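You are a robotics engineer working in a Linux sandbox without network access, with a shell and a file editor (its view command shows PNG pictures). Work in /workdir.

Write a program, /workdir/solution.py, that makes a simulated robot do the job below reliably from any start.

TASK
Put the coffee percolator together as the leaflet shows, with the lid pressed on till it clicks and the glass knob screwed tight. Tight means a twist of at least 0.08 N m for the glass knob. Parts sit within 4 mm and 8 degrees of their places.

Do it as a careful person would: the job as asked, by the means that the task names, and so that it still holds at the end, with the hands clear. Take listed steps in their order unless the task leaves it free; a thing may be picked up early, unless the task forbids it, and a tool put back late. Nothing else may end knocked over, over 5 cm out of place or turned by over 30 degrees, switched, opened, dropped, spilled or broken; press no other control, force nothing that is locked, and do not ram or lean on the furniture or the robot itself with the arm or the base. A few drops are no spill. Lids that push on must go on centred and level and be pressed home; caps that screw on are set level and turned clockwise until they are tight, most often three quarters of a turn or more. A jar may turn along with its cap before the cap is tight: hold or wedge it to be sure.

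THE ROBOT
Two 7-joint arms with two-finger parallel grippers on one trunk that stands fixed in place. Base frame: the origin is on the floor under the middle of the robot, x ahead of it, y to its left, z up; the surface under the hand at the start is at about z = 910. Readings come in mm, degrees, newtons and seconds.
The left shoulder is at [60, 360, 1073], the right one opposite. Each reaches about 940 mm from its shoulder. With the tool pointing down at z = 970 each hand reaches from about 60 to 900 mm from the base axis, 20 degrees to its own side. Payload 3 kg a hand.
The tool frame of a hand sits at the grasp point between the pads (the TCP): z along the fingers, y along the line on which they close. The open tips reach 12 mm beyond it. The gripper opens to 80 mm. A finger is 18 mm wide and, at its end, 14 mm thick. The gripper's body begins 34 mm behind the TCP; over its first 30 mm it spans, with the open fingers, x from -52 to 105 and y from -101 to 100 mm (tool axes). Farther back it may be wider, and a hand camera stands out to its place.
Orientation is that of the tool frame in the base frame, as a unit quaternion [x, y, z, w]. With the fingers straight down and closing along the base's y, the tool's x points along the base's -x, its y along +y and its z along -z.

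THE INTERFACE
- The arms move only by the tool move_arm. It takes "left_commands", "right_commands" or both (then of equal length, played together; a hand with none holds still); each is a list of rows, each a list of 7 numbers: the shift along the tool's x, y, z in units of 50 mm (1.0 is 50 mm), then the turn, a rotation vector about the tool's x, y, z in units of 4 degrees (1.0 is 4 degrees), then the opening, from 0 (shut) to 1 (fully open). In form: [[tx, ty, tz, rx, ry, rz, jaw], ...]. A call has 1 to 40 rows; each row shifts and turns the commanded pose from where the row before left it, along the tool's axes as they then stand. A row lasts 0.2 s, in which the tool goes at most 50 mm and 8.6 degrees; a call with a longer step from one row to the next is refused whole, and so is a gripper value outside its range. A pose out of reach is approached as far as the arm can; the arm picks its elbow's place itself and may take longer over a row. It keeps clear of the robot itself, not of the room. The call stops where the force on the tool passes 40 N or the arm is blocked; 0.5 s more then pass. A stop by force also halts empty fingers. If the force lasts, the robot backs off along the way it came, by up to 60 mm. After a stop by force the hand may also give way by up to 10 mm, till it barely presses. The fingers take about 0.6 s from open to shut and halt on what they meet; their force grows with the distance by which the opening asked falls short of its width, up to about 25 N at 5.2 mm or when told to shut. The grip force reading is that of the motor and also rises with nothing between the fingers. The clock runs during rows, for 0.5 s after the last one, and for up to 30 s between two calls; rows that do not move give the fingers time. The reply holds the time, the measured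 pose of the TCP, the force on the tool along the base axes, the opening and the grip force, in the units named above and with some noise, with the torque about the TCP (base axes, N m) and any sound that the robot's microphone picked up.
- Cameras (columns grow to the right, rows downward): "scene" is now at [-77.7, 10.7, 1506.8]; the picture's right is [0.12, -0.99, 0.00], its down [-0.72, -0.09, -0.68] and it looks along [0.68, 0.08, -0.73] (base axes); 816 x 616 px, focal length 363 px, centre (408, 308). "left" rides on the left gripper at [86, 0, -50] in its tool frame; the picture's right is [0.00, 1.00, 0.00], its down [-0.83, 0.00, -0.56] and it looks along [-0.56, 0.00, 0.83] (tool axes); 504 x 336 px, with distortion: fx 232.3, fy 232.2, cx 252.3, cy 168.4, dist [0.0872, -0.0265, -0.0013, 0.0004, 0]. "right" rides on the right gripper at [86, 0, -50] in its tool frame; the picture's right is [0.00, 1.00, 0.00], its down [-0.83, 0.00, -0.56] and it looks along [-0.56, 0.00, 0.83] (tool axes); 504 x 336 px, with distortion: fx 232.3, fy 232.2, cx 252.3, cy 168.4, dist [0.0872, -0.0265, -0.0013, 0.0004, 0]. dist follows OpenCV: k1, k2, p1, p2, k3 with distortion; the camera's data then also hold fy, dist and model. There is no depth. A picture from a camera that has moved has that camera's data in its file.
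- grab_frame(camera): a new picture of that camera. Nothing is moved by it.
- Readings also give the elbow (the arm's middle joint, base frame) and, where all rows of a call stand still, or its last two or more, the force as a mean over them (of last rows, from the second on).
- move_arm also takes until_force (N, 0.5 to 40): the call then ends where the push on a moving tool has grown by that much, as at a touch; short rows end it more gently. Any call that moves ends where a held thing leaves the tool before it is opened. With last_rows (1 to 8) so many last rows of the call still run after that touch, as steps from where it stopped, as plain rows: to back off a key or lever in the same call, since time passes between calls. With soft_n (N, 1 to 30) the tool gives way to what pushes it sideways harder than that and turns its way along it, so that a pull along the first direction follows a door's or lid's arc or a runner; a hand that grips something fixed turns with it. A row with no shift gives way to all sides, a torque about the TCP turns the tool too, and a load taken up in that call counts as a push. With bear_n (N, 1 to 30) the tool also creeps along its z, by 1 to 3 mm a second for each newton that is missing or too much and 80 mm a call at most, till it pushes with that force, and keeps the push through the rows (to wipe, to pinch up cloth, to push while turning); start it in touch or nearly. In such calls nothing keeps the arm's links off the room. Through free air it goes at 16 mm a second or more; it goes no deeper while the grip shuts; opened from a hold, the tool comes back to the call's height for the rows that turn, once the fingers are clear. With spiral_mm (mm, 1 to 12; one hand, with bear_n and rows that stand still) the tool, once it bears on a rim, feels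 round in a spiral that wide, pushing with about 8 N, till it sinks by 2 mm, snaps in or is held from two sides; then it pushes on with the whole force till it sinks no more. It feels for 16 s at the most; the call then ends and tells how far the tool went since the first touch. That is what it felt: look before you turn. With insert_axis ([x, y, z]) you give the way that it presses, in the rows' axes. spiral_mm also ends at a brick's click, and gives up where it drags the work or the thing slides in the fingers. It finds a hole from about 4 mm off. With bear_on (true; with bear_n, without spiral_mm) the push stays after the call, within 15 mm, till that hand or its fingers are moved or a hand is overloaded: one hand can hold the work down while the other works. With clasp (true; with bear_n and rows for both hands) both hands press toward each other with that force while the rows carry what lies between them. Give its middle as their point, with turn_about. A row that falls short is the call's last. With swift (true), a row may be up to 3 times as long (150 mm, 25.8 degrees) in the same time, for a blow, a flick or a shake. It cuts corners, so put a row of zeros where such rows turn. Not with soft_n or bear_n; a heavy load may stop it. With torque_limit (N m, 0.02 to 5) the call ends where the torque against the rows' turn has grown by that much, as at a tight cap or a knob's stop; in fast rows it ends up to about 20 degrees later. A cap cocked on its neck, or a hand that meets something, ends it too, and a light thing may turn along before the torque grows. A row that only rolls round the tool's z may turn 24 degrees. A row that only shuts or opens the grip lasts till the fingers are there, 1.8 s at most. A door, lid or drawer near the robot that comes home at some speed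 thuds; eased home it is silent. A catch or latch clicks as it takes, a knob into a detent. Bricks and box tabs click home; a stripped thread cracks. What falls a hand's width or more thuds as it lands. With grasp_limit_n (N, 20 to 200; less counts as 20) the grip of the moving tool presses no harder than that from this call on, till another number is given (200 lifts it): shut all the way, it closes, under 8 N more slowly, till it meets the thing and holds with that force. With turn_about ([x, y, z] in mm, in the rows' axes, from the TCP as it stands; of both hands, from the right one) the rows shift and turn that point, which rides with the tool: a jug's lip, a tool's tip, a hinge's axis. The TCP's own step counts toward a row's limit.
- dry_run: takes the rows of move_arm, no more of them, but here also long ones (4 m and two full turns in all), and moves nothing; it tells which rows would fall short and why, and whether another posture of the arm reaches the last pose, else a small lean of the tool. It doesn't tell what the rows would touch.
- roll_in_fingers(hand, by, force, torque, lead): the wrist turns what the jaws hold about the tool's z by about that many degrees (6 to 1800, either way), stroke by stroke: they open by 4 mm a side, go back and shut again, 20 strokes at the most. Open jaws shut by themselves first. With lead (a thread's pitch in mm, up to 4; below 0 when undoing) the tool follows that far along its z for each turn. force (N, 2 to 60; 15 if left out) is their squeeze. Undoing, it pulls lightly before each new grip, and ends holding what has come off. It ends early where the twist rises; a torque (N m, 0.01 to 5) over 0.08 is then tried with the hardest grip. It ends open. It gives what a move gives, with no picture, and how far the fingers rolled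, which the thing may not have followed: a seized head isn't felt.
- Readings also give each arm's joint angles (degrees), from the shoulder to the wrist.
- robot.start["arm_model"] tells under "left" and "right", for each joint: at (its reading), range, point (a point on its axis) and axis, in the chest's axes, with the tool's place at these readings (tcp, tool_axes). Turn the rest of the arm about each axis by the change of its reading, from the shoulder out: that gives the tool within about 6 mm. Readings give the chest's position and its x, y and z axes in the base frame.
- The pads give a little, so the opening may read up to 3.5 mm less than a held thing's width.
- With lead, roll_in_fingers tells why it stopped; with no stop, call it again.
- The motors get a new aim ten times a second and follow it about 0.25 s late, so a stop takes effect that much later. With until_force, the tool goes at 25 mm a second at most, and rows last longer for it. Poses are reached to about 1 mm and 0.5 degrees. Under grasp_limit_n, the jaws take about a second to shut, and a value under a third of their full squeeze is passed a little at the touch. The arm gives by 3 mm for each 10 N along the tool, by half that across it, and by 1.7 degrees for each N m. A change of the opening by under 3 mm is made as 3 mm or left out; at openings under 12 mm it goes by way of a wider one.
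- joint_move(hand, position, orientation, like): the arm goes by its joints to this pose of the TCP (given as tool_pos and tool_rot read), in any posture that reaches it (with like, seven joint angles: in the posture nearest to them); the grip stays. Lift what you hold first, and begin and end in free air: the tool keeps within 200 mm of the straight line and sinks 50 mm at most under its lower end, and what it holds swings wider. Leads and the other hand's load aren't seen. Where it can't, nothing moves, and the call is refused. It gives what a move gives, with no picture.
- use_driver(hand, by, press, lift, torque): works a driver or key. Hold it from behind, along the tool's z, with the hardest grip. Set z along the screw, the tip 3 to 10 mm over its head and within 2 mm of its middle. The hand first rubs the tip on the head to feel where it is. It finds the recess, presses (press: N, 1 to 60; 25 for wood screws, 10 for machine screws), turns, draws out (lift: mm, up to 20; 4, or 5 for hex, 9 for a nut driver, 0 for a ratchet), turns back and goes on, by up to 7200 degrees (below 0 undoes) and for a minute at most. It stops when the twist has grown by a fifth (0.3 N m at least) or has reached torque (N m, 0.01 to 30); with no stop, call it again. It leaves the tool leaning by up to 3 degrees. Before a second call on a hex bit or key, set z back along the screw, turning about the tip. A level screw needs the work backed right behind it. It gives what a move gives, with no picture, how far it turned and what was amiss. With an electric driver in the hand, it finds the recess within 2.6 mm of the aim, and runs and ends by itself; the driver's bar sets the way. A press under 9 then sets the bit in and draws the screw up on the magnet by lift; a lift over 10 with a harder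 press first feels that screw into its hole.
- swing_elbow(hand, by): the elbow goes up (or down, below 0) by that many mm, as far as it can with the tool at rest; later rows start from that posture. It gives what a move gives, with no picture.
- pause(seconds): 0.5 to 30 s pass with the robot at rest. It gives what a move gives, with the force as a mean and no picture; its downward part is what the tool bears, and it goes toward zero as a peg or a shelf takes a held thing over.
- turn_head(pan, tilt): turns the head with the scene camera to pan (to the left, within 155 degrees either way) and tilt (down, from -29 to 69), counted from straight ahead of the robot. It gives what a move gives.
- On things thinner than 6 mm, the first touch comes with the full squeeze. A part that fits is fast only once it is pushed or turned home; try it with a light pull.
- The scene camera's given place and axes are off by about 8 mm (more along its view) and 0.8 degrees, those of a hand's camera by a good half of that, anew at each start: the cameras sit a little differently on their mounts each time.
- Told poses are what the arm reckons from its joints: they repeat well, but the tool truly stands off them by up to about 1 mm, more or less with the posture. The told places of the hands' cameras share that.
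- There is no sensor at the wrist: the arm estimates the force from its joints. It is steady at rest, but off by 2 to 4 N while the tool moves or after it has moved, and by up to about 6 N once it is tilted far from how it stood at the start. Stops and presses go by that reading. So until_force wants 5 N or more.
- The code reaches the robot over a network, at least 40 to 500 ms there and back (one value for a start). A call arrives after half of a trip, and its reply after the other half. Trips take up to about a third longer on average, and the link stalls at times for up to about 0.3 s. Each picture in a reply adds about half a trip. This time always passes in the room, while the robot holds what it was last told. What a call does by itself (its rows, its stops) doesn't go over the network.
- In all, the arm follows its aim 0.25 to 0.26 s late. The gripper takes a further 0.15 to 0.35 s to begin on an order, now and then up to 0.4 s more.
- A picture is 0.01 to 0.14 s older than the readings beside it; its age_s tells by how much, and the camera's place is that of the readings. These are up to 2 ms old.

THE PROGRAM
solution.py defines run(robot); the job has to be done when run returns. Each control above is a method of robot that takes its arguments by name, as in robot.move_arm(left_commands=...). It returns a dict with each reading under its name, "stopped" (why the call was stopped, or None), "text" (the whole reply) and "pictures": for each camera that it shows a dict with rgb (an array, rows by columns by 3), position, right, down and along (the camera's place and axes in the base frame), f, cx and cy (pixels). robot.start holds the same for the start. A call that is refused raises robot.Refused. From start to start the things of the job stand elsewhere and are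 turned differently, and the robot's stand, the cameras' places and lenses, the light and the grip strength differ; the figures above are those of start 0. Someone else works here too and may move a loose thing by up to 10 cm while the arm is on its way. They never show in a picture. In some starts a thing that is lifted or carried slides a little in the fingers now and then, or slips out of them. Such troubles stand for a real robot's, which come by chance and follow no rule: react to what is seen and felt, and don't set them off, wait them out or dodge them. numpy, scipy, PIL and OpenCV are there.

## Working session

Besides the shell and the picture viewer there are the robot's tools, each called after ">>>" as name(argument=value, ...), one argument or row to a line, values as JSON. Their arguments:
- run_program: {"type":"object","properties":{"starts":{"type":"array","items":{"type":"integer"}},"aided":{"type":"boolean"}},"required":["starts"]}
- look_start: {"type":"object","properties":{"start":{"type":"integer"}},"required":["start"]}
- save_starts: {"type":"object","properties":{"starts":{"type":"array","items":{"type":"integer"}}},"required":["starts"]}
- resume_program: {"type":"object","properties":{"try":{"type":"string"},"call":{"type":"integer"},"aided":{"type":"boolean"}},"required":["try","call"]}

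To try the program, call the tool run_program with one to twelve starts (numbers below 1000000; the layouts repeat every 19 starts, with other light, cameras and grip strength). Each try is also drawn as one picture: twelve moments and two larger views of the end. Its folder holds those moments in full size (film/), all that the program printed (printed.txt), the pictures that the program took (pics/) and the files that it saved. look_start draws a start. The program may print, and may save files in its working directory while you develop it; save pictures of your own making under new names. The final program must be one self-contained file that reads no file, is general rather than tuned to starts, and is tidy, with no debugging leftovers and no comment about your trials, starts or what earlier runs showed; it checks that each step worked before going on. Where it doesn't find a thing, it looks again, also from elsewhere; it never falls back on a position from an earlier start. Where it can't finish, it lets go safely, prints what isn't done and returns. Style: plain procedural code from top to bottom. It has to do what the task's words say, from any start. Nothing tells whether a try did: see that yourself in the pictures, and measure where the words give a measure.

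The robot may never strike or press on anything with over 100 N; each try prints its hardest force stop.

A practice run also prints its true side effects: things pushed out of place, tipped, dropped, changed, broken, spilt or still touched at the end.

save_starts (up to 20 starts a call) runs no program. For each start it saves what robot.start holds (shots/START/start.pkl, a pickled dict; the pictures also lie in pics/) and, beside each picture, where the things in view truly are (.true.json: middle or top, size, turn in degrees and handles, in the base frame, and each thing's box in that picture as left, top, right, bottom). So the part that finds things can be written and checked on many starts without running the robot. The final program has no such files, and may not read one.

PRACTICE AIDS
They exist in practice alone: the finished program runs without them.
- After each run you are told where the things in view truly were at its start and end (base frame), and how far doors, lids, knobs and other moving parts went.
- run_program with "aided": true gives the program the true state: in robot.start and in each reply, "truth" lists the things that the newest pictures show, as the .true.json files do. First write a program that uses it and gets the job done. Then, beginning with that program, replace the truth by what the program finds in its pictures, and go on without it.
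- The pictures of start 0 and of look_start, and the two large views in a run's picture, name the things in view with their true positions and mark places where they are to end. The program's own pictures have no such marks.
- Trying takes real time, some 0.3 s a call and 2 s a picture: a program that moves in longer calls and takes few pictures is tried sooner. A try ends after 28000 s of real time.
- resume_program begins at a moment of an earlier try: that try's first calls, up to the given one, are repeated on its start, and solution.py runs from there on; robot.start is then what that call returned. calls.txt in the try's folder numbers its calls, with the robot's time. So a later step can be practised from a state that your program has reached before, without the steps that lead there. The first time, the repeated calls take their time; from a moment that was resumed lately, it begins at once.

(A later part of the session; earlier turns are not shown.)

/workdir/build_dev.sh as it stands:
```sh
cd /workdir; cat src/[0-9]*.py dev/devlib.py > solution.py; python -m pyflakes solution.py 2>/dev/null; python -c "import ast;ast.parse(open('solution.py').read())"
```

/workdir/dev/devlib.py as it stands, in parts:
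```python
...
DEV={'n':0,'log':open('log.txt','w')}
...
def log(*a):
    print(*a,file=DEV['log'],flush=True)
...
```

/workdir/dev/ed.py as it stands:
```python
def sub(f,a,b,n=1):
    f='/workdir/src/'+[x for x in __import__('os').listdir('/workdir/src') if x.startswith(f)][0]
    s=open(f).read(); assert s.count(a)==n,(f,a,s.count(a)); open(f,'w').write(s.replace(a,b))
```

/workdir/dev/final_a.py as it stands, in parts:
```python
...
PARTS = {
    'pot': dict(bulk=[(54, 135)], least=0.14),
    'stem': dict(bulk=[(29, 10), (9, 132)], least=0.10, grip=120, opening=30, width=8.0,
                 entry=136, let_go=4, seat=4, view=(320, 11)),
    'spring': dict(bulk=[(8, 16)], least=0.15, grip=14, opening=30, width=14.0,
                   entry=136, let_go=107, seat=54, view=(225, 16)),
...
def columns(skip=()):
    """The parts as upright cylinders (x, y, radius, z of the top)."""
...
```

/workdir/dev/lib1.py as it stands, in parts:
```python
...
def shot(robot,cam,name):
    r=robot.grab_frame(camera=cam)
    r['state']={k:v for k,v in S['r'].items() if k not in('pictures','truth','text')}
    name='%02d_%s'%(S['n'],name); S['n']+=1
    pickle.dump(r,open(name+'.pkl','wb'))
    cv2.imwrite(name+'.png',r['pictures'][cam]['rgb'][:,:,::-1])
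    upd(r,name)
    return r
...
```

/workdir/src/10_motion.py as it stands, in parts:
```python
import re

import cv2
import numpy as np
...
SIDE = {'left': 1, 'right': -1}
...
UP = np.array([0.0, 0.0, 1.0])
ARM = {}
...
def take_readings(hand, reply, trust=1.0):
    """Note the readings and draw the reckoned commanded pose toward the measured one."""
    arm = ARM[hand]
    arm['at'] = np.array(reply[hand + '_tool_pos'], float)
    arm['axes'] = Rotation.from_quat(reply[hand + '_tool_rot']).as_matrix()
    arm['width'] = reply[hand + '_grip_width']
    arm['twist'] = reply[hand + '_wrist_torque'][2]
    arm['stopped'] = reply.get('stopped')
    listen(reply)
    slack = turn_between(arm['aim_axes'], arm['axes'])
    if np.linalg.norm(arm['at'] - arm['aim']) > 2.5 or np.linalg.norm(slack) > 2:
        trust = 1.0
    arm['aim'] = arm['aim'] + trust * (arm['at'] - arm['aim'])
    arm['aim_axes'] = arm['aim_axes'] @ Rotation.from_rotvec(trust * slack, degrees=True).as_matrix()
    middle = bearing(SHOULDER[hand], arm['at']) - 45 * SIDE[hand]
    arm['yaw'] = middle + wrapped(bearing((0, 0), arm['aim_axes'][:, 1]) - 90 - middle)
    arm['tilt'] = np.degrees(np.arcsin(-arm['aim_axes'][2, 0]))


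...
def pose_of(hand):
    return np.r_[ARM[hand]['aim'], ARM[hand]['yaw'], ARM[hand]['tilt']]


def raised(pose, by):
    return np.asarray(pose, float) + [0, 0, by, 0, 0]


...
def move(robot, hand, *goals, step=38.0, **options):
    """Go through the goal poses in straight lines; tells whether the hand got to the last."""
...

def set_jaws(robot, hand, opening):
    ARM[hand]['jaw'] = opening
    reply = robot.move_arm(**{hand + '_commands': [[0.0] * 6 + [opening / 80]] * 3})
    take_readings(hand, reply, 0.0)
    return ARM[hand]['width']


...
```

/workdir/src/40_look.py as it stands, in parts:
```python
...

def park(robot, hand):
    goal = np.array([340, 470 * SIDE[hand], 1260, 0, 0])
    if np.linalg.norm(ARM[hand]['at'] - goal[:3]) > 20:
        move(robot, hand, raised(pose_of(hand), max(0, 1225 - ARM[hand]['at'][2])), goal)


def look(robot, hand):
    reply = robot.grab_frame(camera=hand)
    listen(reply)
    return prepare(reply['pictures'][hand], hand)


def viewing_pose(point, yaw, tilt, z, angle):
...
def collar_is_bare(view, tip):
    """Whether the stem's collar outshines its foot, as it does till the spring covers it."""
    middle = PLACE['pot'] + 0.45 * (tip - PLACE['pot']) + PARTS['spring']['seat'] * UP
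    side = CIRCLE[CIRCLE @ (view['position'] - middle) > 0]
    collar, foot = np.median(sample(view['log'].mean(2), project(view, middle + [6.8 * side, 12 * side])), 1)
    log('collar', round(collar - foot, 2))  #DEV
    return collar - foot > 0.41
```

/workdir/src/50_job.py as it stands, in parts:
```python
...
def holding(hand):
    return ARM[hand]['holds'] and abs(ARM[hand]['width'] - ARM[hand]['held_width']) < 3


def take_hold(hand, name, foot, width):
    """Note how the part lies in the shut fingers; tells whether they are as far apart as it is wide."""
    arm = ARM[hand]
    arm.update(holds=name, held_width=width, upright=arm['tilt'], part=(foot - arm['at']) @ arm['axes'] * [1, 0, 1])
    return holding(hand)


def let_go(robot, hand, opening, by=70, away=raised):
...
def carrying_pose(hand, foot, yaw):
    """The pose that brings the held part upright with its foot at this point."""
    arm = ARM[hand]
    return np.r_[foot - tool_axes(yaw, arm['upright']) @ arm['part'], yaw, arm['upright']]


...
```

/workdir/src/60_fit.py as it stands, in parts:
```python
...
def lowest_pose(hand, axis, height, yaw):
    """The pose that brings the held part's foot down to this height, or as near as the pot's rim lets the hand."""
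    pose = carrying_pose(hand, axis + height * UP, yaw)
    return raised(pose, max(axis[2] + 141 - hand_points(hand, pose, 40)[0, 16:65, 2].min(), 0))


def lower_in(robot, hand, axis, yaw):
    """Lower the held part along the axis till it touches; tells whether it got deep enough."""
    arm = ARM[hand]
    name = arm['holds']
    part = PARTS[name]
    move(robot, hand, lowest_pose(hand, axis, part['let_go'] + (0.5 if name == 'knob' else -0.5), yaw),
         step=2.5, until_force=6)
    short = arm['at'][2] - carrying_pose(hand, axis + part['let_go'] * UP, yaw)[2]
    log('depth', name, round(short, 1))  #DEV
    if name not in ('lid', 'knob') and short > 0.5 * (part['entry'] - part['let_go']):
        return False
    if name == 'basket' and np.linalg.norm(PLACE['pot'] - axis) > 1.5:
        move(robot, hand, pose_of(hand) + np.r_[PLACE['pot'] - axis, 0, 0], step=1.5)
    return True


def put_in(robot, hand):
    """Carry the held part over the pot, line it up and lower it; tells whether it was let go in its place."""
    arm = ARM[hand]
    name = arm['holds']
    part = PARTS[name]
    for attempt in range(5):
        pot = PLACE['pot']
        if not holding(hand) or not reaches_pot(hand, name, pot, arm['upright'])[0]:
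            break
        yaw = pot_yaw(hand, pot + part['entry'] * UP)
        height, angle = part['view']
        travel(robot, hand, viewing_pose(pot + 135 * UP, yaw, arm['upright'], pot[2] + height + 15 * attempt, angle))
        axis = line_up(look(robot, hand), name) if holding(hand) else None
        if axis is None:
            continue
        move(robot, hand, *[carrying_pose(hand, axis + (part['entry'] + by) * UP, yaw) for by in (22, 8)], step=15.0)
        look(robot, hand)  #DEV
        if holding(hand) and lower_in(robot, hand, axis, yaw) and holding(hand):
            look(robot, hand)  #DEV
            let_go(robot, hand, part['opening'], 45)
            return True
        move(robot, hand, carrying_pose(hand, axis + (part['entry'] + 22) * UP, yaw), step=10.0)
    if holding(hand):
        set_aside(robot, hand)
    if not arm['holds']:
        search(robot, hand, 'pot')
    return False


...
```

```bash
cd /workdir; cat src/30_room*; cat dev/devlib.py; cat tools/s2.sh tools/lg.sh; ls runs | tail -3; ls runs/046*/ | head; head -c 5000 runs/046*/printed.txt
```

```text
# ---------------------------------------------------------------- free room over the counter

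def front_edge(views):
    """The x at which the bright counter begins."""
    grid = level_grid((300, 800, -250, 250), COUNTER, 4.0)
    steps = 0
    for view in views:
        pixels = project(view, grid)
        grey, clear = sample(view['log'], pixels).mean(2), sample(view['clear'], pixels)
        steps = steps + (np.clip(grey[4:] - grey[:-4], -0.5, 0.5) * clear[4:] * clear[:-4]).sum(1)
    return grid[2 + np.argmax(steps), 0, 0]


def agreed_surface(views, z):
    """Per view: the cells of this level at which two other views show the same pattern."""
    grid = level_grid(ROOM['box'], z, CELL / 2)
    layers = []
    for view in views:
        texture, usable = counter_texture(view, grid, CELL / 2)
        texture = np.clip(texture, -0.06, 0.06)
        layers.append((texture / (np.sqrt(cv2.GaussianBlur(texture ** 2, (0, 0), 3)) + 1e-4), usable))
    votes = np.zeros((len(views),) + grid.shape[:2], np.uint8)
    for a in range(len(views)):
        for b in range(a):
            if np.linalg.norm(views[a]['position'] - views[b]['position']) > 60:
                alike = cv2.GaussianBlur(layers[a][0] * layers[b][0], (0, 0), 3) > 0.55
                votes[[a, b]] += alike & layers[a][1] & layers[b][1]
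    return np.array([cv2.morphologyEx(np.uint8(agreed >= 2), cv2.MORPH_OPEN, np.ones((7, 7))) for agreed in votes])


def map_heights(views):
    """Map how high things can be: where views agree on a pattern, there is a surface and their sight lines are free."""
    box, z = ROOM['box'], ROOM['z']
    grid = level_grid(box, z, CELL)
    height = np.full(grid.shape[:2], 100, np.float32)
    for top in (0, 14, 20, 26, 32, 38):
        surfaces = agreed_surface(views, z + top)
        if top == 0:
            ROOM['bare'] = surfaces.sum(0)[::2, ::2] >= 2
        else:
            surfaces &= surfaces.sum(0) >= 4
        for view, surface in zip(views, surfaces):
            place = camera_pose(view)[0]
            for level in range(top, 100, 8):
                below = place[:2] + (grid[..., :2] - place[:2]) * (place[2] - z - top) / (place[2] - z - level)
                cells = np.float32((below - [box[0], box[2]]) / (CELL / 2))
                free = cv2.remap(surface, cells[..., 1], cells[..., 0], cv2.INTER_NEAREST) > 0
                height[free] = np.minimum(height[free], level)
    ROOM['height'] = height


def map_clutter():
    """Map the things that are not the percolator's parts."""
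    grid, height = level_grid(ROOM['box'], ROOM['z'], CELL), ROOM['height']
    taken = ~ROOM['bare'] & (grid[..., 0] > ROOM['edge'] + 20) & (gaps_to(grid, columns()) > 18)
    taken = cv2.morphologyEx(taken.astype(np.uint8), cv2.MORPH_OPEN, np.ones((4, 4)))
    tall = cv2.morphologyEx(taken & (height > 60), cv2.MORPH_CLOSE, np.ones((5, 5)))
    tall = taken & cv2.dilate(cv2.morphologyEx(tall, cv2.MORPH_OPEN, np.ones((15, 15))), np.ones((9, 9)))
    ROOM['to_any'] = CELL * cv2.distanceTransform(1 - taken, cv2.DIST_L2, 5)
    ROOM['to_tall'] = CELL * cv2.distanceTransform(1 - tall, cv2.DIST_L2, 5)
    ROOM['low'] = cv2.GaussianBlur(cv2.dilate(height * taken, np.ones((5, 5))), (0, 0), 1.5)


def look_up(layer, points):
    box, layer = ROOM['box'], ROOM[layer]
    i = np.clip(np.rint((points[..., 0] - box[0]) / CELL), 0, layer.shape[0] - 1).astype(int)
    j = np.clip(np.rint((points[..., 1] - box[2]) / CELL), 0, layer.shape[1] - 1).astype(int)
    return layer[i, j]


def pot_columns(at):
    stands = [(0, 54, 135), (68, 11, 124), (88, 11, 124), (-68, 13, 100), (-88, 13, 130)]
    stands += [(0, radius, PARTS[name]['seat'] + top) for name in PARTS_IN[4:] for radius, top in PARTS[name]['bulk']]
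    return [(*(at + out * heading(ROOM['handle']))[:2], radius, at[2] + top) for out, radius, top in stands]


def columns(skip=()):
    """The parts as upright cylinders (x, y, radius, z of the top)."""
    found = []
    for name, at in PLACE.items():
        if name == 'pot' and name not in skip:
            found += pot_columns(at)
        elif name in FALLEN and name not in skip:
            found += [(x, y, radius + 2, z + radius + 2) for radius, height in EDGES[name]
                      for x, y, z in [at + height * FALLEN[name][:, 2]]]
        elif name not in skip:
            found += [(*at[:2], radius, at[2] + top) for radius, top in PARTS[name]['bulk']]
    return found


def hand_points(hand, poses, opening, holds=None):
    """Points on the underside of the hand, the wrist and what the hand holds, for each pose."""
    ring = np.array([heading(angle) for angle in range(0, 360, 30)])
    points = [(x, side * (opening / 2 + y), z) for x in (-9, 9) for side in (1, -1)
              for y, z in ((0, 12), (14, 12), (16, -8), (26, -28))]
    points += [(x, y, -34) for x in (-27, 0, 27) for y in np.linspace(-101, 101, 13)]
    points += [(x, y, z) for y in (-16, 16) for x, z in ((-52, -38), (-52, -75), (55, -55), (80, -40), (110, -50))]
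    points += [(x, side * 95, -115) for x in (-30, 30) for side in (1, -1)]
    points = np.vstack([points, 46 * ring - 100 * UP, 60 * ring - 160 * UP])
    poses = np.atleast_2d(poses)
    axes = Rotation.from_euler('ZY', poses[:, 3:] * [1, -1], degrees=True).as_matrix() * [-1, 1, -1]
    parts = [poses[:, None, :3] + points @ axes.transpose(0, 2, 1)]
    along = axes[:, :, 2]
    wrist = poses[:, :3] - 207 * along
    inward = SHOULDER[hand] - wrist
    offset = inward - along * (inward * along).sum(1, keepdims=True)
    joint = wrist + 88 * offset / np.linalg.norm(offset, axis=1, keepdims=True)
    inward *= [1, 1, 0] / np.linalg.norm(inward[:, :2], axis=1, keepdims=True)
    parts.append((0.7 * joint + 0.3 * wrist + 74 * along)[:, None] + 40 * ring @ axes.transpose(0, 2, 1))
    for back in (0, 60, 120):
        parts.append((joint + back * inward + (0.2 * back - 60) * UP)[:, None] + 55 * ring)
    if holds:
        drop = PARTS[holds].get('grip', 135) + 3
        parts.append(poses[:, None, :3] + PARTS[holds]['bulk'][0][0] * ring - drop * UP)
    return np.concatenate(parts, 1)


def gaps_to(points, cylinders):
    gap = np.full(points.shape[:-1], 200.0)
    for x, y, radius, top in cylinders:
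        aside = np.hypot(points[..., 0] - x, points[..., 1] - y) - radius
        gap = np.minimum(gap, np.hypot(np.maximum(aside, 0), np.maximum(points[..., 2] - top, 0)))
    return gap


def gap_cost(gap):
    return 30 * np.exp(-gap / 10) + 300 * (gap < 6)


def crowding(points, cylinders):
    """Cost of each set of points for coming near the parts, tall things and low clutter."""
    above = points[..., 2] - ROOM['z']
    to_tall = np.hypot(look_up('to_tall', points), np.maximum(above - TALLEST, 0))
    sunk = np.maximum(look_up('low', points) - above, 0)
    return gap_cost(gaps_to(points, cylinders).min(-1)) + gap_cost(to_tall.min(-1) - 4) + 0.15 * sunk.max(-1) \
        + 0.01 * sunk.sum(-1)


def travel(robot, hand, goal):
    """Up, across at a height that clears everything, and down to the goal."""
    arm, start, goal = ARM[hand], pose_of(hand), np.asarray(goal, float)
    cylinders = columns(skip=[arm['holds']])
    for z in np.arange(max(start[2], goal[2]), 1340, 15):
        corners = raised(start, z - start[2]), raised(goal, z - goal[2])
        points = hand_points(hand, line_to(hand, *corners, 15.0), arm['jaw'], arm['holds'])
        if crowding(points, cylinders).max() < 5:
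            break
    return move(robot, hand, *corners, goal)

import pickle,sys
NAMES={'percolator pot':'pot','pump stem':'stem','basket spring':'spring','coffee basket':'basket','spreader plate':'plate','percolator lid':'lid','glass knob':'knob','percolator leaflet':'leaflet'}
TRUE={}; DROP={}
DEV={'n':0,'log':open('log.txt','w')}
np.set_printoptions(precision=1,suppress=True)
def log(*a):
    print(*a,file=DEV['log'],flush=True)
def off(name,p):
    if p is None or name not in TRUE: return ''
    if name=='pot' and 'lid' in PARTS_IN: name='lid'
    t=TRUE[name]; e=p[:2]-t[:2]+(2.25*heading(t[4])[:2] if name=='pot' else 0)
    return 'err %.1f %.1f%s'%(*e,' BIG' if np.hypot(*e)>2.2 else '')
def upd(r,name=''):
    for x in r.get('truth') or []:
        if x['name'] in NAMES:
            k=NAMES[x['name']]; v=x['centre']+[x['tilt'],x['yaw']]
            if TRUE.get(k)!=v: log('   truth',name,k,v,x['foot_top_z'])
            TRUE[k]=v
class Spy:
    def __init__(s,robot):
        s.robot=robot; s.start=robot.start; s.Refused=robot.Refused; s.k=0; upd(robot.start)
    def __getattr__(s,name):
        def call(**kw):
            for hh in SIDE:
                if name=='move_arm' and hh+'_commands' in kw and DROP.get(ARM[hh]['holds']) and (sys._getframe(2).f_code.co_name,sys._getframe(3).f_code.co_name)==('travel','put_in'):
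                    rows=kw[hh+'_commands']; k=min(DROP[ARM[hh]['holds']].pop(0),len(rows)-2); log('DROP',ARM[hh]['holds'],k,len(rows))
                    kw[hh+'_commands']=rows[:k]+[r[:6]+[min(1,(ARM[hh]['width']+8)/80)] for r in rows[k:k+4]]+[[0]*7]*4
            r=getattr(s.robot,name)(**kw); s.k+=1
            extra=[l for l in r['text'].split('\n') if not l.startswith(('time_s','left_','right_','chest','head','left joints','right joints','stops so far'))]
            if name=='grab_frame':
                cam=kw['camera']; pic=dict(r['pictures'][cam]); pic['png']=cv2.imencode('.png',pic.pop('rgb'))[1]
                f=sys._getframe(2); what=(f.f_code.co_name+' '+str(f.f_locals.get('name',''))).strip()
                tag='%03d_%s'%(s.k,cam[0]); log(s.k,'shot',tag,what,[l for l in extra if 'heard' in l] or ''); upd(r,tag)
                arm={k:v for k,v in ARM.get(cam,{}).items()}
                pickle.dump(dict(pic=pic,truth=r.get('truth'),TRUE=dict(TRUE),tag=what,hand=cam,arm=arm,PLACE=dict(PLACE),IN=list(PARTS_IN)),open(tag+'.pkl','wb'))
            else:
                h=kw.get('hand') or ('left' if 'left_commands' in kw else 'right')
                if h+'_tool_pos' in r:
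                    R=Rotation.from_quat(r[h+'_tool_rot']).as_matrix()
                    log(s.k,name[:4],h[0],r[h+'_tool_pos'],'y%.0f t%.1f r%.1f'%(bearing((0,0),R[:,1])-90,np.degrees(np.arcsin(-R[2,0])),np.degrees(np.arcsin(R[2,1]))),'F',r[h+'_contact_force'],'Tz',r[h+'_wrist_torque'][2],'w',r[h+'_grip_width'],'t',r['time_s'],{k:v for k,v in kw.items() if 'commands' not in k} or '',extra or '')
                else: log(s.k,name,extra)
            return r
        return call
_run=run
def run(robot):
    _run(Spy(robot))
    log('END', ROOM['latched'], {k: v for k, v in TRUE.items() if k != 'leaflet'})

def restore(robot,run,call):
    """State of an earlier try at this call."""
    import glob
    path='/workdir/runs/%s/'%run; D=[]
    for f in sorted(glob.glob(path+'[0-9]*_?.pkl')):
        if int(f.split('/')[-1][:3])<=call: D.append(pickle.load(open(f,'rb')))
    z,lf,rf,edge=pickle.load(open(path+'cal.pk','rb')); ROOM.update(z=z,edge=edge,box=(edge-60,edge+500,-620,720))
    pickle.dump((z,lf,rf,edge),open('cal.pk','wb'))
    views=[]
    for d in D[:14]:
        ARM[d['hand']]=dict(d['arm'],fix={'left':lf,'right':rf}[d['hand']])
        views.append(prepare(dict(d['pic'],rgb=cv2.imdecode(d['pic']['png'],1)),d['hand']))
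    find_parts(views); ROOM['first']=views
    d=D[-1]; PLACE.clear(); PLACE.update(d['PLACE']); PARTS_IN[:]=d['IN']; TRUE.update(d['TRUE'])
    ROOM['handle']=TRUE['pot'][4]; ROOM['handle_seen_at']=PLACE['pot']; ROOM['latched']='knob' in PARTS_IN
    wake_arms(robot); ARM['left']['fix']=lf; ARM['right']['fix']=rf
    for h in SIDE: ARM[h]['jaw']=ARM[h]['width']
for d in /workdir/runs/$1_start*; do f=$d/log.txt; echo "== $(basename $d) $(cat $d/printed.txt | cut -c1-100)"
grep -h "^twist" $f | awk '{printf "%s/%s:%.2f ",$2,$3,$4}'; grep -h "^depth" $f | awk '{printf "%s %s ",substr($2,1,2),$3}'; echo
grep -h "LOST\|left the tool\|None\|thud\|pop\|^fallen\|^righting\|40 N\|blocked\|^aside" $f | grep -v "^room" | sed 's/ r-\?[0-9.]* F \[[^]]*\] Tz [-0-9.]*//; s/(the readings.*//; s/; the commanded.*//' | cut -c1-170
grep -h "BIG" $f | awk '{e=sqrt($(NF-1)^2+$(NF-2)^2); if(e>3) print}'
grep -h "^END" $f | python3 -c "
import sys,ast,math
for l in sys.stdin:
    T=ast.literal_eval(l[l.index('{'):]); p=T['pot']; c=(p[0]-2.25*math.cos(math.radians(p[4])),p[1]-2.25*math.sin(math.radians(p[4])))
    Z=dict(stem=980,spring=972,basket=1002,plate=1033,lid=1054,knob=1077)
    print(l[:9],' '.join('%s %.1f/%+d/%d'%(k[:3],math.hypot(T[k][0]-c[0],T[k][1]-c[1]),T[k][2]-Z[k],T[k][3]) for k in Z if k in T))"
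done
# lg.sh run from to [truth-names]
awk -v a=$2 -v b=$3 '/^[0-9]+ /{n=$1} n>=a&&n<=b' /workdir/runs/$1/log.txt | grep -v "truth.* \(${4:-leaflet}\) " | sed "s/'stops so far[^']*',\? \?//; s/ Tz [-0-9.]*//; s/\.0\b//g; s/\[\]//; s/stopped in row/STOP/; s/ r-\?[0-9.]* F/ F/; s/ move / /" | cut -c1-${W:-150}
045_start140
045_start141
046_start141
calls.txt
film
film.png
log.txt
pics
printed.txt
solution.py
['stopped', 'text', 'time_s', 'left_tool_pos', 'left_tool_rot', 'left_contact_force', 'left_wrist_torque', 'left_grip_width', 'left_gripper_force', 'left_joint angles', 'left_elbow', 'right_tool_pos', 'right_tool_rot', 'right_contact_force', 'right_wrist_torque', 'right_grip_width', 'right_gripper_force', 'right_joint angles', 'right_elbow', 'chest position', 'chest axes', 'head pan, tilt', 'truth', 'pictures', 'arm_model']
{'at': [11.1, -8.02, 5.58, 100.99, 0.79, 87.0, 16.6], 'range': [[-164.0, 164.0], [-99.0, 99.0], [-164.0, 164.0], [6.0, 174.0], [-164.0, 164.0], [-33.0, 179.0], [-209.0, 119.0]], 'point': [[60.0, -360.0, 0.0], [60.0, -360.0, 0.0], [16.7, -368.5, 312.9], [95.0, -345.0, 324.4], [466.3, -233.2, 386.6], [466.3, -233.2, 386.6], [550.6, -208.0, 279.6]], 'axis': [[0.0, 0.0, 1.0], [-0.1925, 0.9813, 0.0], [-0.1369, -0.0269, 0.9902], [-0.2862, 0.9581, -0.0136], [0.9571, 0.2851, -0.0524], [-0.2855, 0.9584, 0.0001], [-0.0002, 0.0001, -1.0]], 'slides': [False, False, False, False, False, False, False], 'tcp': [550.6, -208.0, 179.6], 'tool_axes': [[-1.0, 0.0002, 0.0002], [0.0002, 1.0, 0.0001], [-0.0002, 0.0001, -1.0]]}
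start left [7.6, -0.7, 7.6, 97.7, 0.1, 83.0, 15.2] [136.1, 339.1, 1390.0] [598.1, 212.6, 1218.0]
park left [-2.9, -46.1, -11.0, 130.3, -8.0, 95.2, -11.4] [-111.8, 367.1, 1350.9] [339.9, 469.7, 1259.7]
    left [5.0, 21.6, -8.2, 70.2, -16.6, 83.9, -101.4] [252.9, 355.1, 1337.0] [739.5, 440.0, 1220.2]
    left [-11.4, 36.9, 9.3, 51.6, -3.3, 67.0, -184.6] [313.0, 396.9, 1276.8] [859.1, 438.8, 1220.4]
    left [3.1, 39.0, 14.7, 53.5, -9.1, 53.6, -180.2] [319.0, 324.9, 1269.0] [879.9, 190.2, 1220.0]
    left [7.5, 18.4, 11.4, 75.1, -5.9, 77.0, -165.7] [233.1, 321.0, 1347.0] [720.4, 169.7, 1219.9]
    left [11.6, 8.5, -6.8, 87.2, 1.6, 79.5, -5.5] [186.9, 344.1, 1374.0] [680.4, 300.4, 1219.5]
    left [5.1, 24.8, -15.6, 63.3, 20.8, 97.4, 72.7] [266.1, 364.0, 1327.1] [720.1, 370.0, 1219.5]
loop left [12.1, -48.8, -19.6, 129.6, -14.5, 97.3, -3.1] [-115.9, 426.1, 1340.2] [340.3, 470.5, 1259.9]
loop left [26.3, -53.3, -26.4, 128.9, -21.1, 100.8, 5.7] [-111.0, 485.1, 1320.9] [339.9, 470.2, 1259.7]
loop left [41.9, -60.5, -32.1, 127.8, -28.5, 106.3, 16.1] [-90.1, 553.1, 1290.0] [340.5, 470.2, 1259.5]
time_s: 101.0 | left_tool_pos: [339.9, 469.5, 1259.6] | left_tool_rot: [0.002, 1.0, 0.001, 0.001] | left_contact_force: [-0.1, -0.1, 0.9] | left_wrist_torque: [-0.1, 0.02, -0.03] | left_grip_width: 80.1 | left_gr 101.0 None
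after left [-3.3, -46.1, -10.7, 130.4, -7.8, 95.0, -11.7] [-112.0, 364.9, 1350.9] [339.7, 469.5, 1259.9]
start right [11.0, -8.0, 5.6, 101.0, 0.8, 87.0, 16.6] [95.0, -345.0, 1397.0] [550.7, -207.9, 1252.7]
park right [0.5, -46.6, -13.0, 130.2, -9.5, 95.6, -9.4] [-114.1, -380.0, 1348.8] [339.5, -469.5, 1260.0]
    right [9.3, 23.0, -4.8, 67.5, -18.0, 87.9, -94.7] [257.8, -335.1, 1332.0] [740.4, -360.5, 1219.9]
    right [-6.2, 36.6, 11.2, 52.5, -7.9, 66.3, -177.2] [314.0, -372.0, 1278.0] [863.3, -359.6, 1219.6]
    right [10.6, 40.0, 12.1, 51.3, -11.1, 54.7, -173.9] [317.1, -294.0, 1262.9] [863.8, -114.8, 1220.1]
    right [14.3, 25.6, 12.6, 64.3, -9.0, 81.2, -158.9] [258.1, -291.0, 1323.1] [720.5, -90.1, 1220.4]
    right [19.1, 11.1, -7.2, 83.6, 1.3, 80.4, 1.8] [197.0, -324.1, 1366.9] [680.6, -219.8, 1219.7]
    right [15.3, 24.4, -19.9, 64.8, 22.7, 95.3, 78.3] [260.9, -334.0, 1329.1] [720.5, -290.0, 1220.0]
loop right [16.8, -50.3, -21.9, 129.7, -16.8, 98.1, 0.1] [-116.9, -446.0, 1334.1] [339.9, -469.9, 1258.6]
loop right [33.4, -56.5, -29.2, 128.7, -24.6, 102.7, 10.3] [-104.9, -516.9, 1306.9] [340.4, -470.0, 1259.6]
loop right [49.7, -64.7, -33.8, 127.2, -32.3, 110.0, 21.5] [-70.9, -585.1, 1270.1] [340.7, -470.1, 1259.0]
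time_s: 203.4 | left_tool_pos: [339.8, 470.0, 1259.8] | left_tool_rot: [0.001, 1.0, 0.001, 0.001] | left_contact_force: [-0.2, 0.4, -0.2] | left_wrist_torque: [-0.08, 0.08, -0.14] | left_grip_width: 80.1 | left_g 203.4 None
after right [-0.1, -46.5, -12.7, 130.1, -9.0, 95.7, -9.9] [-114.0, -377.9, 1348.9] [339.5, -468.9, 1260.5]
```

```bash
cd /workdir; head -c 1500 runs/045_start141/calls.txt; echo; grep -n "joint\|short" runs/045_start141/log.txt | cut -c1-330 | head -12; echo; grep -h "joint . at\|fell short\|out of reach" runs/04[0-5]*/log.txt | sed 's/.*\(\[.[a-z].*\)/\1/' | cut -c1-140 | sed 's/[0-9.]\+/N/g' | sort | uniq -c | sort -rn | head
```

```text
1 3.0 s move_arm
2 5.8 s move_arm
3 7.0 s move_arm
4 11.0 s move_arm
5 11.1 s grab_frame
6 13.7 s move_arm
7 13.8 s grab_frame
8 17.3 s move_arm
9 17.4 s grab_frame
10 19.8 s move_arm
11 19.9 s grab_frame
12 21.8 s move_arm
13 21.9 s grab_frame
14 28.3 s move_arm
15 28.4 s grab_frame
16 32.3 s move_arm
17 32.4 s grab_frame
18 36.1 s move_arm
19 37.3 s move_arm
20 41.1 s move_arm
21 41.2 s grab_frame
22 44.0 s move_arm
23 44.1 s grab_frame
24 47.6 s move_arm
25 47.7 s grab_frame
26 50.0 s move_arm
27 50.1 s grab_frame
28 52.0 s move_arm
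29 52.1 s grab_frame
30 58.6 s move_arm
31 58.7 s grab_frame
32 62.6 s move_arm
33 62.7 s grab_frame
34 66.4 s move_arm
35 98.8 s move_arm
36 103.4 s move_arm
37 103.5 s grab_frame
38 105.5 s move_arm
39 105.6 s grab_frame
40 107.0 s move_arm
41 108.9 s move_arm
42 110.5 s move_arm
43 113.5 s move_arm
44 115.1 s move_arm
45 117.1 s move_arm
46 117.2 s grab_frame
47 119.3 s move_arm
48 127.9 s move_arm
49 129.7 s move_arm
50 129.8 s grab_frame
51 138.5 s move_arm
52 138.6 s grab_frame
53 143.7 s move_arm
54 143.8 s grab_frame
55 146.7 s move_arm
56 149.1 s move_arm
57 149.2 s grab_frame
58 151.2 s move_arm
59 151.2 s grab_frame
60 152.4 s move_arm
61 154.6 s move_arm
62 156.2 s move_arm
63 157.6 s move_arm
64 159.4 s move_arm
65 161.0 s move_arm
66 164.6 s move_arm
67 166.4 s move_arm
68 170.2 s move_arm
69 170.3 s grab_frame
70 173.1 s move_arm
71 173.2 s grab_frame
72 176.6 s move_arm
73 176.8 s grab_frame
74 179.2 s move_arm
75 179.3 s grab_f
321:234 move r [668.4, -67.8, 1220.1] y-225 t-0.0 r-0.3 F [1.9, 1.0, -1.4] Tz 0.03 w 32.5 t 527.6  ['right hand out of reach, approached as far as the arm can: row 25 (row 25: joint 1 at its end (1 is at the shoulder); short by 5.0 mm and 2.0 degrees)']
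325:236 move r [668.5, -68.6, 1221.3] y-225 t-0.0 r-0.3 F [1.9, 0.5, -1.3] Tz 0.02 w 32.5 t 528.7  ['right hand out of reach, approached as far as the arm can: row 1 (row 1: joint 1 at its end (1 is at the shoulder); short by 13.0 mm and 0.0 degrees)']
329:238 move r [668.4, -70.2, 1223.6] y-225 t-0.0 r-0.3 F [0.0, 0.1, -0.1] Tz 0.0 w 32.5 t 529.9  ['right hand out of reach, approached as far as the arm can: row 1 (row 1: joint 1 at its end (1 is at the shoulder); short by 26.0 mm and 0.0 degrees)']
333:240 move r [668.5, -70.5, 1225.1] y-225 t-0.0 r-0.3 F [0.7, 0.4, -1.1] Tz -0.05 w 32.5 t 531.0  ['right hand out of reach, approached as far as the arm can: row 1 (row 1: joint 1 at its end (1 is at the shoulder); short by 19.0 mm and 0.0 degrees)']
337:242 move r [668.7, -71.9, 1228.0] y-225 t0.1 r-0.3 F [0.8, 0.2, -0.9] Tz -0.05 w 32.5 t 532.1  ['right hand out of reach, approached as far as the arm can: row 1 (row 1: joint 1 at its end (1 is at the shoulder); short by 25.0 mm and 0.0 degrees)']
346:248 move r [718.7, -143.2, 1218.9] y-214 t-0.1 r-0.0 F [-0.2, -0.4, 0.4] Tz -0.02 w 54.4 t 546.2  ['right hand out of reach, approached as far as the arm can: row 13 (row 13: joint 1 at its end (1 is at the shoulder); short by 21.0 mm and 5.0 degrees)']
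363:259 move r [669.3, -70.3, 1219.9] y-198 t0.1 r0.0 F [0.4, -0.5, 0.2] Tz -0.02 w 32.6 t 564.2  ['right hand out of reach, approached as far as the arm can: row 16 (row 16: joint 1 at its end (1 is at the shoulder); short by 12.0 mm and 2.0 degrees)']
367:261 move r [670.2, -59.7, 1204.0] y-196 t-0.3 r-0.6 F [1.7, 1.0, -0.6] Tz -0.07 w 32.6 t 565.5  ['right hand out of reach, approached as far as the arm can: row 2 (row 2: joint 1 at its end (1 is at the shoulder); short by 8.0 mm and 1.0 degrees)']
370:263 move r [671.4, -44.4, 1176.0] y-192 t-0.2 r-0.3 F [0.2, 0.1, -0.9] Tz -0.04 w 32.6 t 569.3 {'until_force': 6} ['right hand out of reach, approached as far as the arm can: row 15 (row 15: joint 1 at its end (1 is at the shoulder); short by 4.0 mm and 1.0 degrees)']
375:266 move r [671.4, -45.4, 1177.9] y-192 t-0.1 r-0.2 F [-0.4, -0.6, -0.7] Tz -0.04 w 53.6 t 571.6  ['right hand out of reach, approached as far as the arm can: row 1 (row 1: joint 1 at its end (1 is at the shoulder); short by 13.0 mm and 0.0 degrees)']
376:267 move r [671.1, -45.9, 1178.3] y-192 t-0.2 r-0.3 F [0.9, -1.7, -1.1] Tz -0.02 w 53.6 t 572.6  ['right hand out of reach, approached as far as the arm can: row 2 (row 2: joint 1 at its end (1 is at the shoulder); short by 38.0 mm and 0.0 degrees)']
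380:269 move r [671.2, -46.9, 1178.1] y-193 t-0.2 r-0.3 F [0.9, -0.7, -1.2] Tz -0.05 w 53.6 t 574.1  ['right hand out of reach, approached as far as the arm can: row 2 (row 2: joint 1 at its end (1 is at the shoulder); short by 12.0 mm and 6.0 degrees)']

     21 ['right hand out of reach, approached as far as the arm can: row N (row N: joint N at its end (N is at the shoulder); short by N mm and N
      2 ['right hand out of reach, approached as far as the arm can: row N (row N: joint N at its end (N is at the shoulder); short by N mm and 
      2 ['right hand out of reach, approached as far as the arm can: row N (row N: joint N at its end (N is at the shoulder); short by N mm and
      1 ['right hand out of reach, approached as far as the arm can: row N (row N: the arm would meet the other arm; short by N mm and N degr
      1 ['left hand out of reach, approached as far as the arm can: row N (row N: joint N at its end (N is at the shoulder); short by N mm and N
```

```bash
cd /workdir; grep "out of reach" runs/0[34]*/log.txt | grep -v 045_start141 | sed 's/ F \[.*\] Tz.* t / /; s/hand out of reach, approached as far as the arm can//' | cut -c1-260 | head -20; head -c 600 /dev/null; cat runs/046_start141/printed.txt | sed -n 2p | cut -c1-400
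```

```text
runs/038_start112/log.txt:149 move r [750.4, -127.6, 1078.9] y-21 t-6.7 r0.3 324.2  ['right : row 11 (row 11: joint 1 at its end (1 is at the shoulder); short by 2.0 mm and 5.0 degrees)']
runs/038_start112/log.txt:151 move r [749.4, -128.3, 1079.0] y-21 t-6.5 r-0.1 325.5  ['right : row 2 (row 2: joint 1 at its end (1 is at the shoulder); short by 2.0 mm and 6.0 degrees)']
runs/038_start112/log.txt:153 move r [749.2, -127.7, 1076.9] y-19 t-6.6 r0.1 326.6  ['right : row 1 (row 1: joint 1 at its end (1 is at the shoulder); short by 4.0 mm and 4.0 degrees)']
runs/038_start112/log.txt:155 move r [749.2, -128.3, 1080.6] y-19 t-6.6 r0.1 328.5  ['right : row 1 (row 1: joint 1 at its end (1 is at the shoulder); short by 14.0 mm and 0.0 degrees)']
runs/038_start112/log.txt:157 move r [748.3, -128.7, 1080.6] y-20 t-7.1 r-0.1 330.7  ['right : row 2 (row 2: joint 1 at its end (1 is at the shoulder); short by 4.0 mm and 5.0 degrees)']
runs/038_start112/log.txt:159 move r [747.2, -127.8, 1079.6] y-21 t-7.2 r0.4 332.0  ['right : row 2 (row 2: joint 1 at its end (1 is at the shoulder); short by 4.0 mm and 5.0 degrees)']
runs/038_start112/log.txt:161 move r [748.4, -127.8, 1073.9] y-23 t-8.4 r0.4 333.0  ['right : row 1 (row 1: joint 1 at its end (1 is at the shoulder); short by 15.0 mm and 4.0 degrees)']
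runs/038_start112/log.txt:163 move r [747.5, -128.1, 1076.8] y-23 t-8.4 r0.4 334.9  ['right : row 1 (row 1: joint 1 at its end (1 is at the shoulder); short by 14.0 mm and 0.0 degrees)']
runs/038_start112/log.txt:164 move r [746.1, -130.2, 1085.6] y-23 t-8.4 r0.4 335.7  ['right : row 1 (row 1: joint 1 at its end (1 is at the shoulder); short by 28.0 mm and 0.0 degrees)']
runs/038_start112/log.txt:166 move l [669.9, 21.8, 1257.8] y-180 t-18.6 r-0.3 344.1  ['left : row 30 (row 30: the arm would meet the other arm; short by 11.0 mm and 4.0 degrees)']
runs/038_start112/log.txt:168 move l [669.8, 21.9, 1258.8] y-180 t-18.6 r0.2 345.3  ['left : row 2 (row 2: the arm would meet the other arm; short by 18.0 mm and 6.0 degrees)']
runs/038_start112/log.txt:170 move l [669.9, 21.9, 1258.8] y-180 t-18.6 r0.2 346.6  ['left : row 1 (row 1: the arm would meet the other arm; short by 37.0 mm and 5.0 degrees)']
runs/038_start112/log.txt:172 move l [669.9, 22.4, 1281.0] y-180 t-18.8 r0.2 349.1  ['left : row 2 (row 2: joint 1 at its end (1 is at the shoulder); short by 12.0 mm and 0.0 degrees)']
runs/038_start112/log.txt:173 move r [743.3, -132.3, 1097.9] y-23 t-8.4 r0.4 349.8  ['right : row 1 (row 1: joint 1 at its end (1 is at the shoulder); short by 24.0 mm and 0.0 degrees)']
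runs/038_start112/log.txt:175 move l [669.9, 21.9, 1281.4] y-180 t-18.8 r0.2 352.4  ['left : row 2 (row 2: joint 1 at its end (1 is at the shoulder); short by 34.0 mm and 4.0 degrees)']
runs/038_start112/log.txt:177 move l [669.5, 21.9, 1281.4] y-180 t-18.8 r-0.4 353.6  ['left : row 2 (row 2: joint 1 at its end (1 is at the shoulder); short by 35.0 mm and 6.0 degrees)']
runs/038_start112/log.txt:180 move r [739.3, -133.7, 1110.3] y-23 t-8.1 r0.1 361.2  ['right : row 1 (row 1: joint 1 at its end (1 is at the shoulder); short by 19.0 mm and 0.0 degrees)']
runs/038_start116/log.txt:242 move r [866.3, -140.6, 1219.2] y-167 t-33.9 r0.1 507.3  ['right : row 7 (row 7: joint 1 at its end (1 is at the shoulder); short by 25.0 mm and 2.0 degrees)']
runs/038_start116/log.txt:298 move r [867.2, -143.4, 1219.6] y-167 t-34.1 r0.1 615.4  ['right : row 7 (row 7: joint 1 at its end (1 is at the shoulder); short by 28.0 mm and 2.0 degrees)']
runs/039_start119/log.txt:122 move l [122.5, 384.1, 1166.8] y-159 t0.2 r-2.5 313.9  ['left : row 30 (row 30: joint 2 at its end (1 is at the shoulder); short by 35.0 mm and 0.0 degrees)', 'the left upper arm leant on something, up to 36 N', 'hardest press of b
{'at': [11.1, -8.02, 5.58, 100.99, 0.79, 87.0, 16.6], 'range': [[-164.0, 164.0], [-99.0, 99.0], [-164.0, 164.0], [6.0, 174.0], [-164.0, 164.0], [-33.0, 179.0], [-209.0, 119.0]], 'point': [[60.0, -360.0, 0.0], [60.0, -360.0, 0.0], [16.7, -368.5, 312.9], [95.0, -345.0, 324.4], [466.3, -233.2, 386.6], [466.3, -233.2, 386.6], [550.6, -208.0, 279.6]], 'axis': [[0.0, 0.0, 1.0], [-0.1925, 0.9813, 0.0], [
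```

```bash
cd /workdir; W=120 sh tools/lg.sh 038_start112 95 152 | grep -v truth | cut -c1-110; grep -c "shot.*survey" runs/038_start112/log.txt
```

```text
95 r [708.1, -248, 999.2] y-200 t-23.9 F [1.7, 1.4, 0.6] w 54.1 t 218.8  
96 shot 096_r come_over lid 
spot lid 0.47 [ 708.5 -248.4  909.6] err 0.5 -0.4
97 r [708.2, -248.2, 974.3] y-200 t-23.9 F [1.5, 0.9, 0.7] w 54.1 t 220.1  
98 r [708.3, -248.1, 945.2] y-200 t-23.9 F [0.6, 0.8, 1.6] w 54.1 t 222.1 {'until_force': 8} 
99 r [708.3, -248.1, 945.1] y-200 t-24 F [0.5, 0.8, 1.6] w 32.6 t 223.8  
100 r [708.4, -248.4, 970.6] y-200 t-24 F [1.2, -0.6, -0.6] w 32.6 t 225.2  
101 r [674.6, -107.6, 1219.6] y-190 t-24.2 F [0.7, 0.4, -0.5] w 36.5 t 227.9  ['heard: thud, thud']
102 r [674.3, -107.3, 1219.9] y-190 t-24.2 F [0.7, 0.6, -0.6] w 69.4 t 229.5  
103 r [674.1, -107.3, 1289.8] y-190 t-24.2 F [2, 0.3, 0] w 69.4 t 231.1  
104 r [339.9, -469.7, 1259.2] y-0 t-0.1 F [0.3, 1.5, -0.5] w 69.4 t 237.5  
105 l [339.6, 469.5, 1259.1] y0 t-0 F [0.8, -2.4, 1.3] w 80 t 238.6  
106 l [579.8, 169.4, 1220.4] y-90 t-15 F [-0.3, -2.1, 0.4] w 80 t 242.4  
107 shot 107_l survey 
108 l [689.9, 439.7, 1218.9] y-100 t-19.7 F [0.4, -1.7, 3] w 80 t 245  
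109 shot 109_l survey 
110 l [819.3, 440.4, 1218.9] y-180 t-25 F [1.1, 0.3, 2.8] w 80 t 248.6  
111 shot 111_l survey 
112 l [830.6, 190.3, 1220.3] y-195 t-35 F [-0.7, 2.7, 3.3] w 80 t 251  
113 shot 113_l survey 
114 l [670.5, 170.6, 1220.6] y-185 t-10 F [-0.2, -0.6, 0.5] w 80 t 252.9  
115 shot 115_l survey 
116 l [630.7, 300.3, 1219.8] y-10 t5.2 F [0, -0.9, 1.1] w 80 t 259.4  
117 shot 117_l survey 
118 l [669.9, 370.1, 1219.3] y80 t-15.3 F [-1.5, -1.5, 1.9] w 80 t 263.3  
119 shot 119_l survey 
120 l [340, 469.6, 1259.3] y-0 t0.2 F [-0.2, -0.6, 1] w 80 t 267  
121 r [339.8, -469.8, 1259.1] y-0 t-0.2 F [0.5, 1, 1.2] w 79.4 t 268.5  
122 r [579.5, -90.4, 1219.9] y-270 t-14.9 F [0.7, 0.1, 0.1] w 79.4 t 272.5  
123 shot 123_r survey 
124 r [690.2, -360.4, 1219.5] y-260 t-20 F [1.5, 0.3, 1.3] w 79.4 t 274.9  
125 shot 125_r survey 
126 r [819.4, -359.7, 1218.9] y-180 t-25 F [1.8, 0.3, -0.5] w 79.4 t 278.4  
127 shot 127_r survey 
128 r [829.6, -109.8, 1220.4] y-165 t-35.1 F [1.8, -0.1, 0.4] w 79.4 t 280.9  
129 shot 129_r survey 
130 r [669.4, -90.4, 1220.3] y-175 t-10.1 F [0.7, 0.6, 0.6] w 79.4 t 282.8  
131 shot 131_r survey 
132 r [630.6, -220.2, 1219.6] y10 t5.1 F [0.4, 0.9, 0.9] w 79.4 t 289.2  
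133 shot 133_r survey 
134 r [669.7, -290.2, 1219.3] y-80 t-15 F [1.1, 0.4, -0.4] w 79.4 t 293.1  
135 shot 135_r survey 
136 r [340.4, -469.9, 1260] y-0 t-0.1 F [0.6, 0.9, 0.7] w 79.4 t 296.8  
137 r [340.3, -469.9, 1260] y-0 t-0.2 F [0.6, 1.1, 0.6] w 79.4 t 298  
138 r [798.2, -187.3, 1074.2] y-167 t-0 F [0.1, 0.3, 0.3] w 79.4 t 306  
139 shot 139_r near lid 
140 r [795.2, -245.7, 1074.7] y-237 t-0.1 F [1.6, 0.2, 0.6] w 79.4 t 309.5  
141 shot 141_r near lid 
142 r [725.8, -243.9, 1075.3] y53 t-0.1 F [2, 0, 0.2] w 79.4 t 313  
143 shot 143_r near lid 
144 r [705, -178.4, 1074.6] y-17 t0.1 F [0.1, -0.1, 0.3] w 79.4 t 316.4  
145 shot 145_r near lid 
146 r [748.1, -137.3, 1075.1] y-77 t-0.2 F [0.5, 0.2, -0.2] w 79.4 t 319.8  
147 shot 147_r near lid 
148 r [748.2, -137.4, 1075.2] y-77 t-0.2 F [0.4, 0.3, -0.2] w 36.2 t 321.4  
149 r [750.4, -127.6, 1078.9] y-21 t-6.7 F [0, 0.4, -0.9] w 36.2 t 324.2  ['right hand out of reach, approache
150 shot 150_r come_over plate 
spot plate 0.51 [757.  -98.2 909.6] err 0 -0.2
151 r [749.4, -128.3, 1079] y-21 t-6.5 F [-0.2, 0.3, -0.6] w 36.2 t 325.5  ['right hand out of reach, approach
152 shot 152_r come_over plate 
spot plate 0.5 [757.1 -98.1 909.6] err 0.1 -0.1
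84
```

```bash
cd /workdir; cp -r src dev/src_bak3; python - <<'E'
exec(open('dev/ed.py').read())
sub('10',"    arm['width'] = reply[hand + '_grip_width']\n","    arm['joints'] = np.array(reply[hand + '_joint angles'], float)\n    arm['width'] = reply[hand + '_grip_width']\n")
sub('10',"import re\n","import re\nfrom contextlib import suppress\n")
sub('10',"def set_jaws(robot",'''def park(robot, hand):
    """Take the hand up and aside, and there undo the twist that its rounds have left in the arm."""
    arm, goal = ARM[hand], [340, 470 * SIDE[hand], 1260, 0, 0]
    if np.linalg.norm(arm['at'] - goal[:3]) > 20:
        move(robot, hand, raised(pose_of(hand), max(0, 1225 - arm['at'][2])), goal)
    posture = arm.setdefault('posture', arm['joints'].tolist())
    if np.abs(arm['joints'] - posture).max() > 8 and arm['at'][2] > 1160:
        with suppress(robot.Refused):
            take_readings(hand, robot.joint_move(hand=hand, position=goal[:3], orientation=[0, 1, 0, 0], like=posture))


def set_jaws(robot''')
sub('40','''def park(robot, hand):
    goal = np.array([340, 470 * SIDE[hand], 1260, 0, 0])
    if np.linalg.norm(ARM[hand]['at'] - goal[:3]) > 20:
        move(robot, hand, raised(pose_of(hand), max(0, 1225 - ARM[hand]['at'][2])), goal)


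''','')
sub('30','''    arm, start, goal = ARM[hand], pose_of(hand), np.asarray(goal, float)
    cylinders = columns(skip=[arm['holds']])
''','''    arm = ARM[hand]
    if np.abs(arm['joints'][[0, 2]]).max() > 85:
        park(robot, hand)
    start, goal, cylinders = pose_of(hand), np.asarray(goal, float), columns(skip=[arm['holds']])
''')
sub('60','''    """Lower the held part along the axis till it touches; tells whether it got deep enough."""
    arm = ARM[hand]
    name = arm['holds']
    part = PARTS[name]
    move(robot, hand, lowest_pose(hand, axis, part['let_go'] + (0.5 if name == 'knob' else -0.5), yaw),
         step=2.5, until_force=6)
    short = arm['at'][2] - carrying_pose(hand, axis + part['let_go'] * UP, yaw)[2]
    log('depth', name, round(short, 1))  #DEV
    if name not in ('lid', 'knob') and short > 0.5 * (part['entry'] - part['let_go']):
        return False
''','''    """Lower the held part along the axis till it touches; tells whether it got deep enough."""
    arm = ARM[hand]
    name = arm['holds']
    part = PARTS[name]
    move(robot, hand, lowest_pose(hand, axis, part['let_go'] + (0.5 if name == 'knob' else -0.5), yaw),
         step=2.5, until_force=6)
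    short = arm['at'] - carrying_pose(hand, axis + part['let_go'] * UP, yaw)[:3]
    log('depth', name, round(short[2], 1), short[:2])  #DEV
    if np.linalg.norm(short[:2]) > 5 or short[2] > max(0.5 * (part['entry'] - part['let_go']), 10):
        return False
''')
sub('60','''        move(robot, hand, *[carrying_pose(hand, axis + (part['entry'] + by) * UP, yaw) for by in (22, 8)], step=15.0)
        look(robot, hand)  #DEV
        if holding(hand) and lower_in(robot, hand, axis, yaw) and holding(hand):
''','''        above = [carrying_pose(hand, axis + (part['entry'] + by) * UP, yaw) for by in (22, 8)]
        there = move(robot, hand, *above, step=15.0)
        look(robot, hand)  #DEV
        if there and holding(hand) and lower_in(robot, hand, axis, yaw) and holding(hand):
''')
sub('60','''        move(robot, hand, carrying_pose(hand, axis + (part['entry'] + 22) * UP, yaw), step=10.0)
''','''        move(robot, hand, above[0], step=10.0)
''')
sub('40','collar - foot > 0.41','collar - foot > 0.43')
s=open('dev/devlib.py').read()
s=s.replace("'t',r['time_s'],{k","'t',r['time_s'],'J%d,%d,%d'%tuple(r[h+'_joint angles'][:3]),{k")
open('dev/devlib.py','w').write(s)
E
sh build_dev.sh; grep -h "^depth" runs/04[0-5]*/log.txt runs/039*/log.txt| sort -k2,2 -k3,3n | awk '{a[$2]=a[$2]" "$3} END{for(k in a) print k,a[k]}'
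```

```text
basket  -1.7 -0.5 -0.2 -0.2 -0.1 -0.1 0.0 0.2 0.3 0.4 0.4 0.7 0.9
lid  0.3 0.3 0.4 0.4 2.7 3.2 6.3 104.7
plate  -0.3 -0.2 -0.2 -0.2 -0.1 -0.0 0.0 0.1
knob  -0.4 0.2 0.5 0.8 1.0 1.1 1.2
spring  -1.6 -1.3 -0.7 -0.7 -0.6 -0.4 -0.3 -0.1 -0.1 0.2 0.3 0.5 0.7
stem  -0.4 -0.2 -0.2 -0.2 -0.2 -0.2 -0.1 -0.1 -0.1 0.0 0.1 0.2 0.3 0.3 0.5 15.9
```

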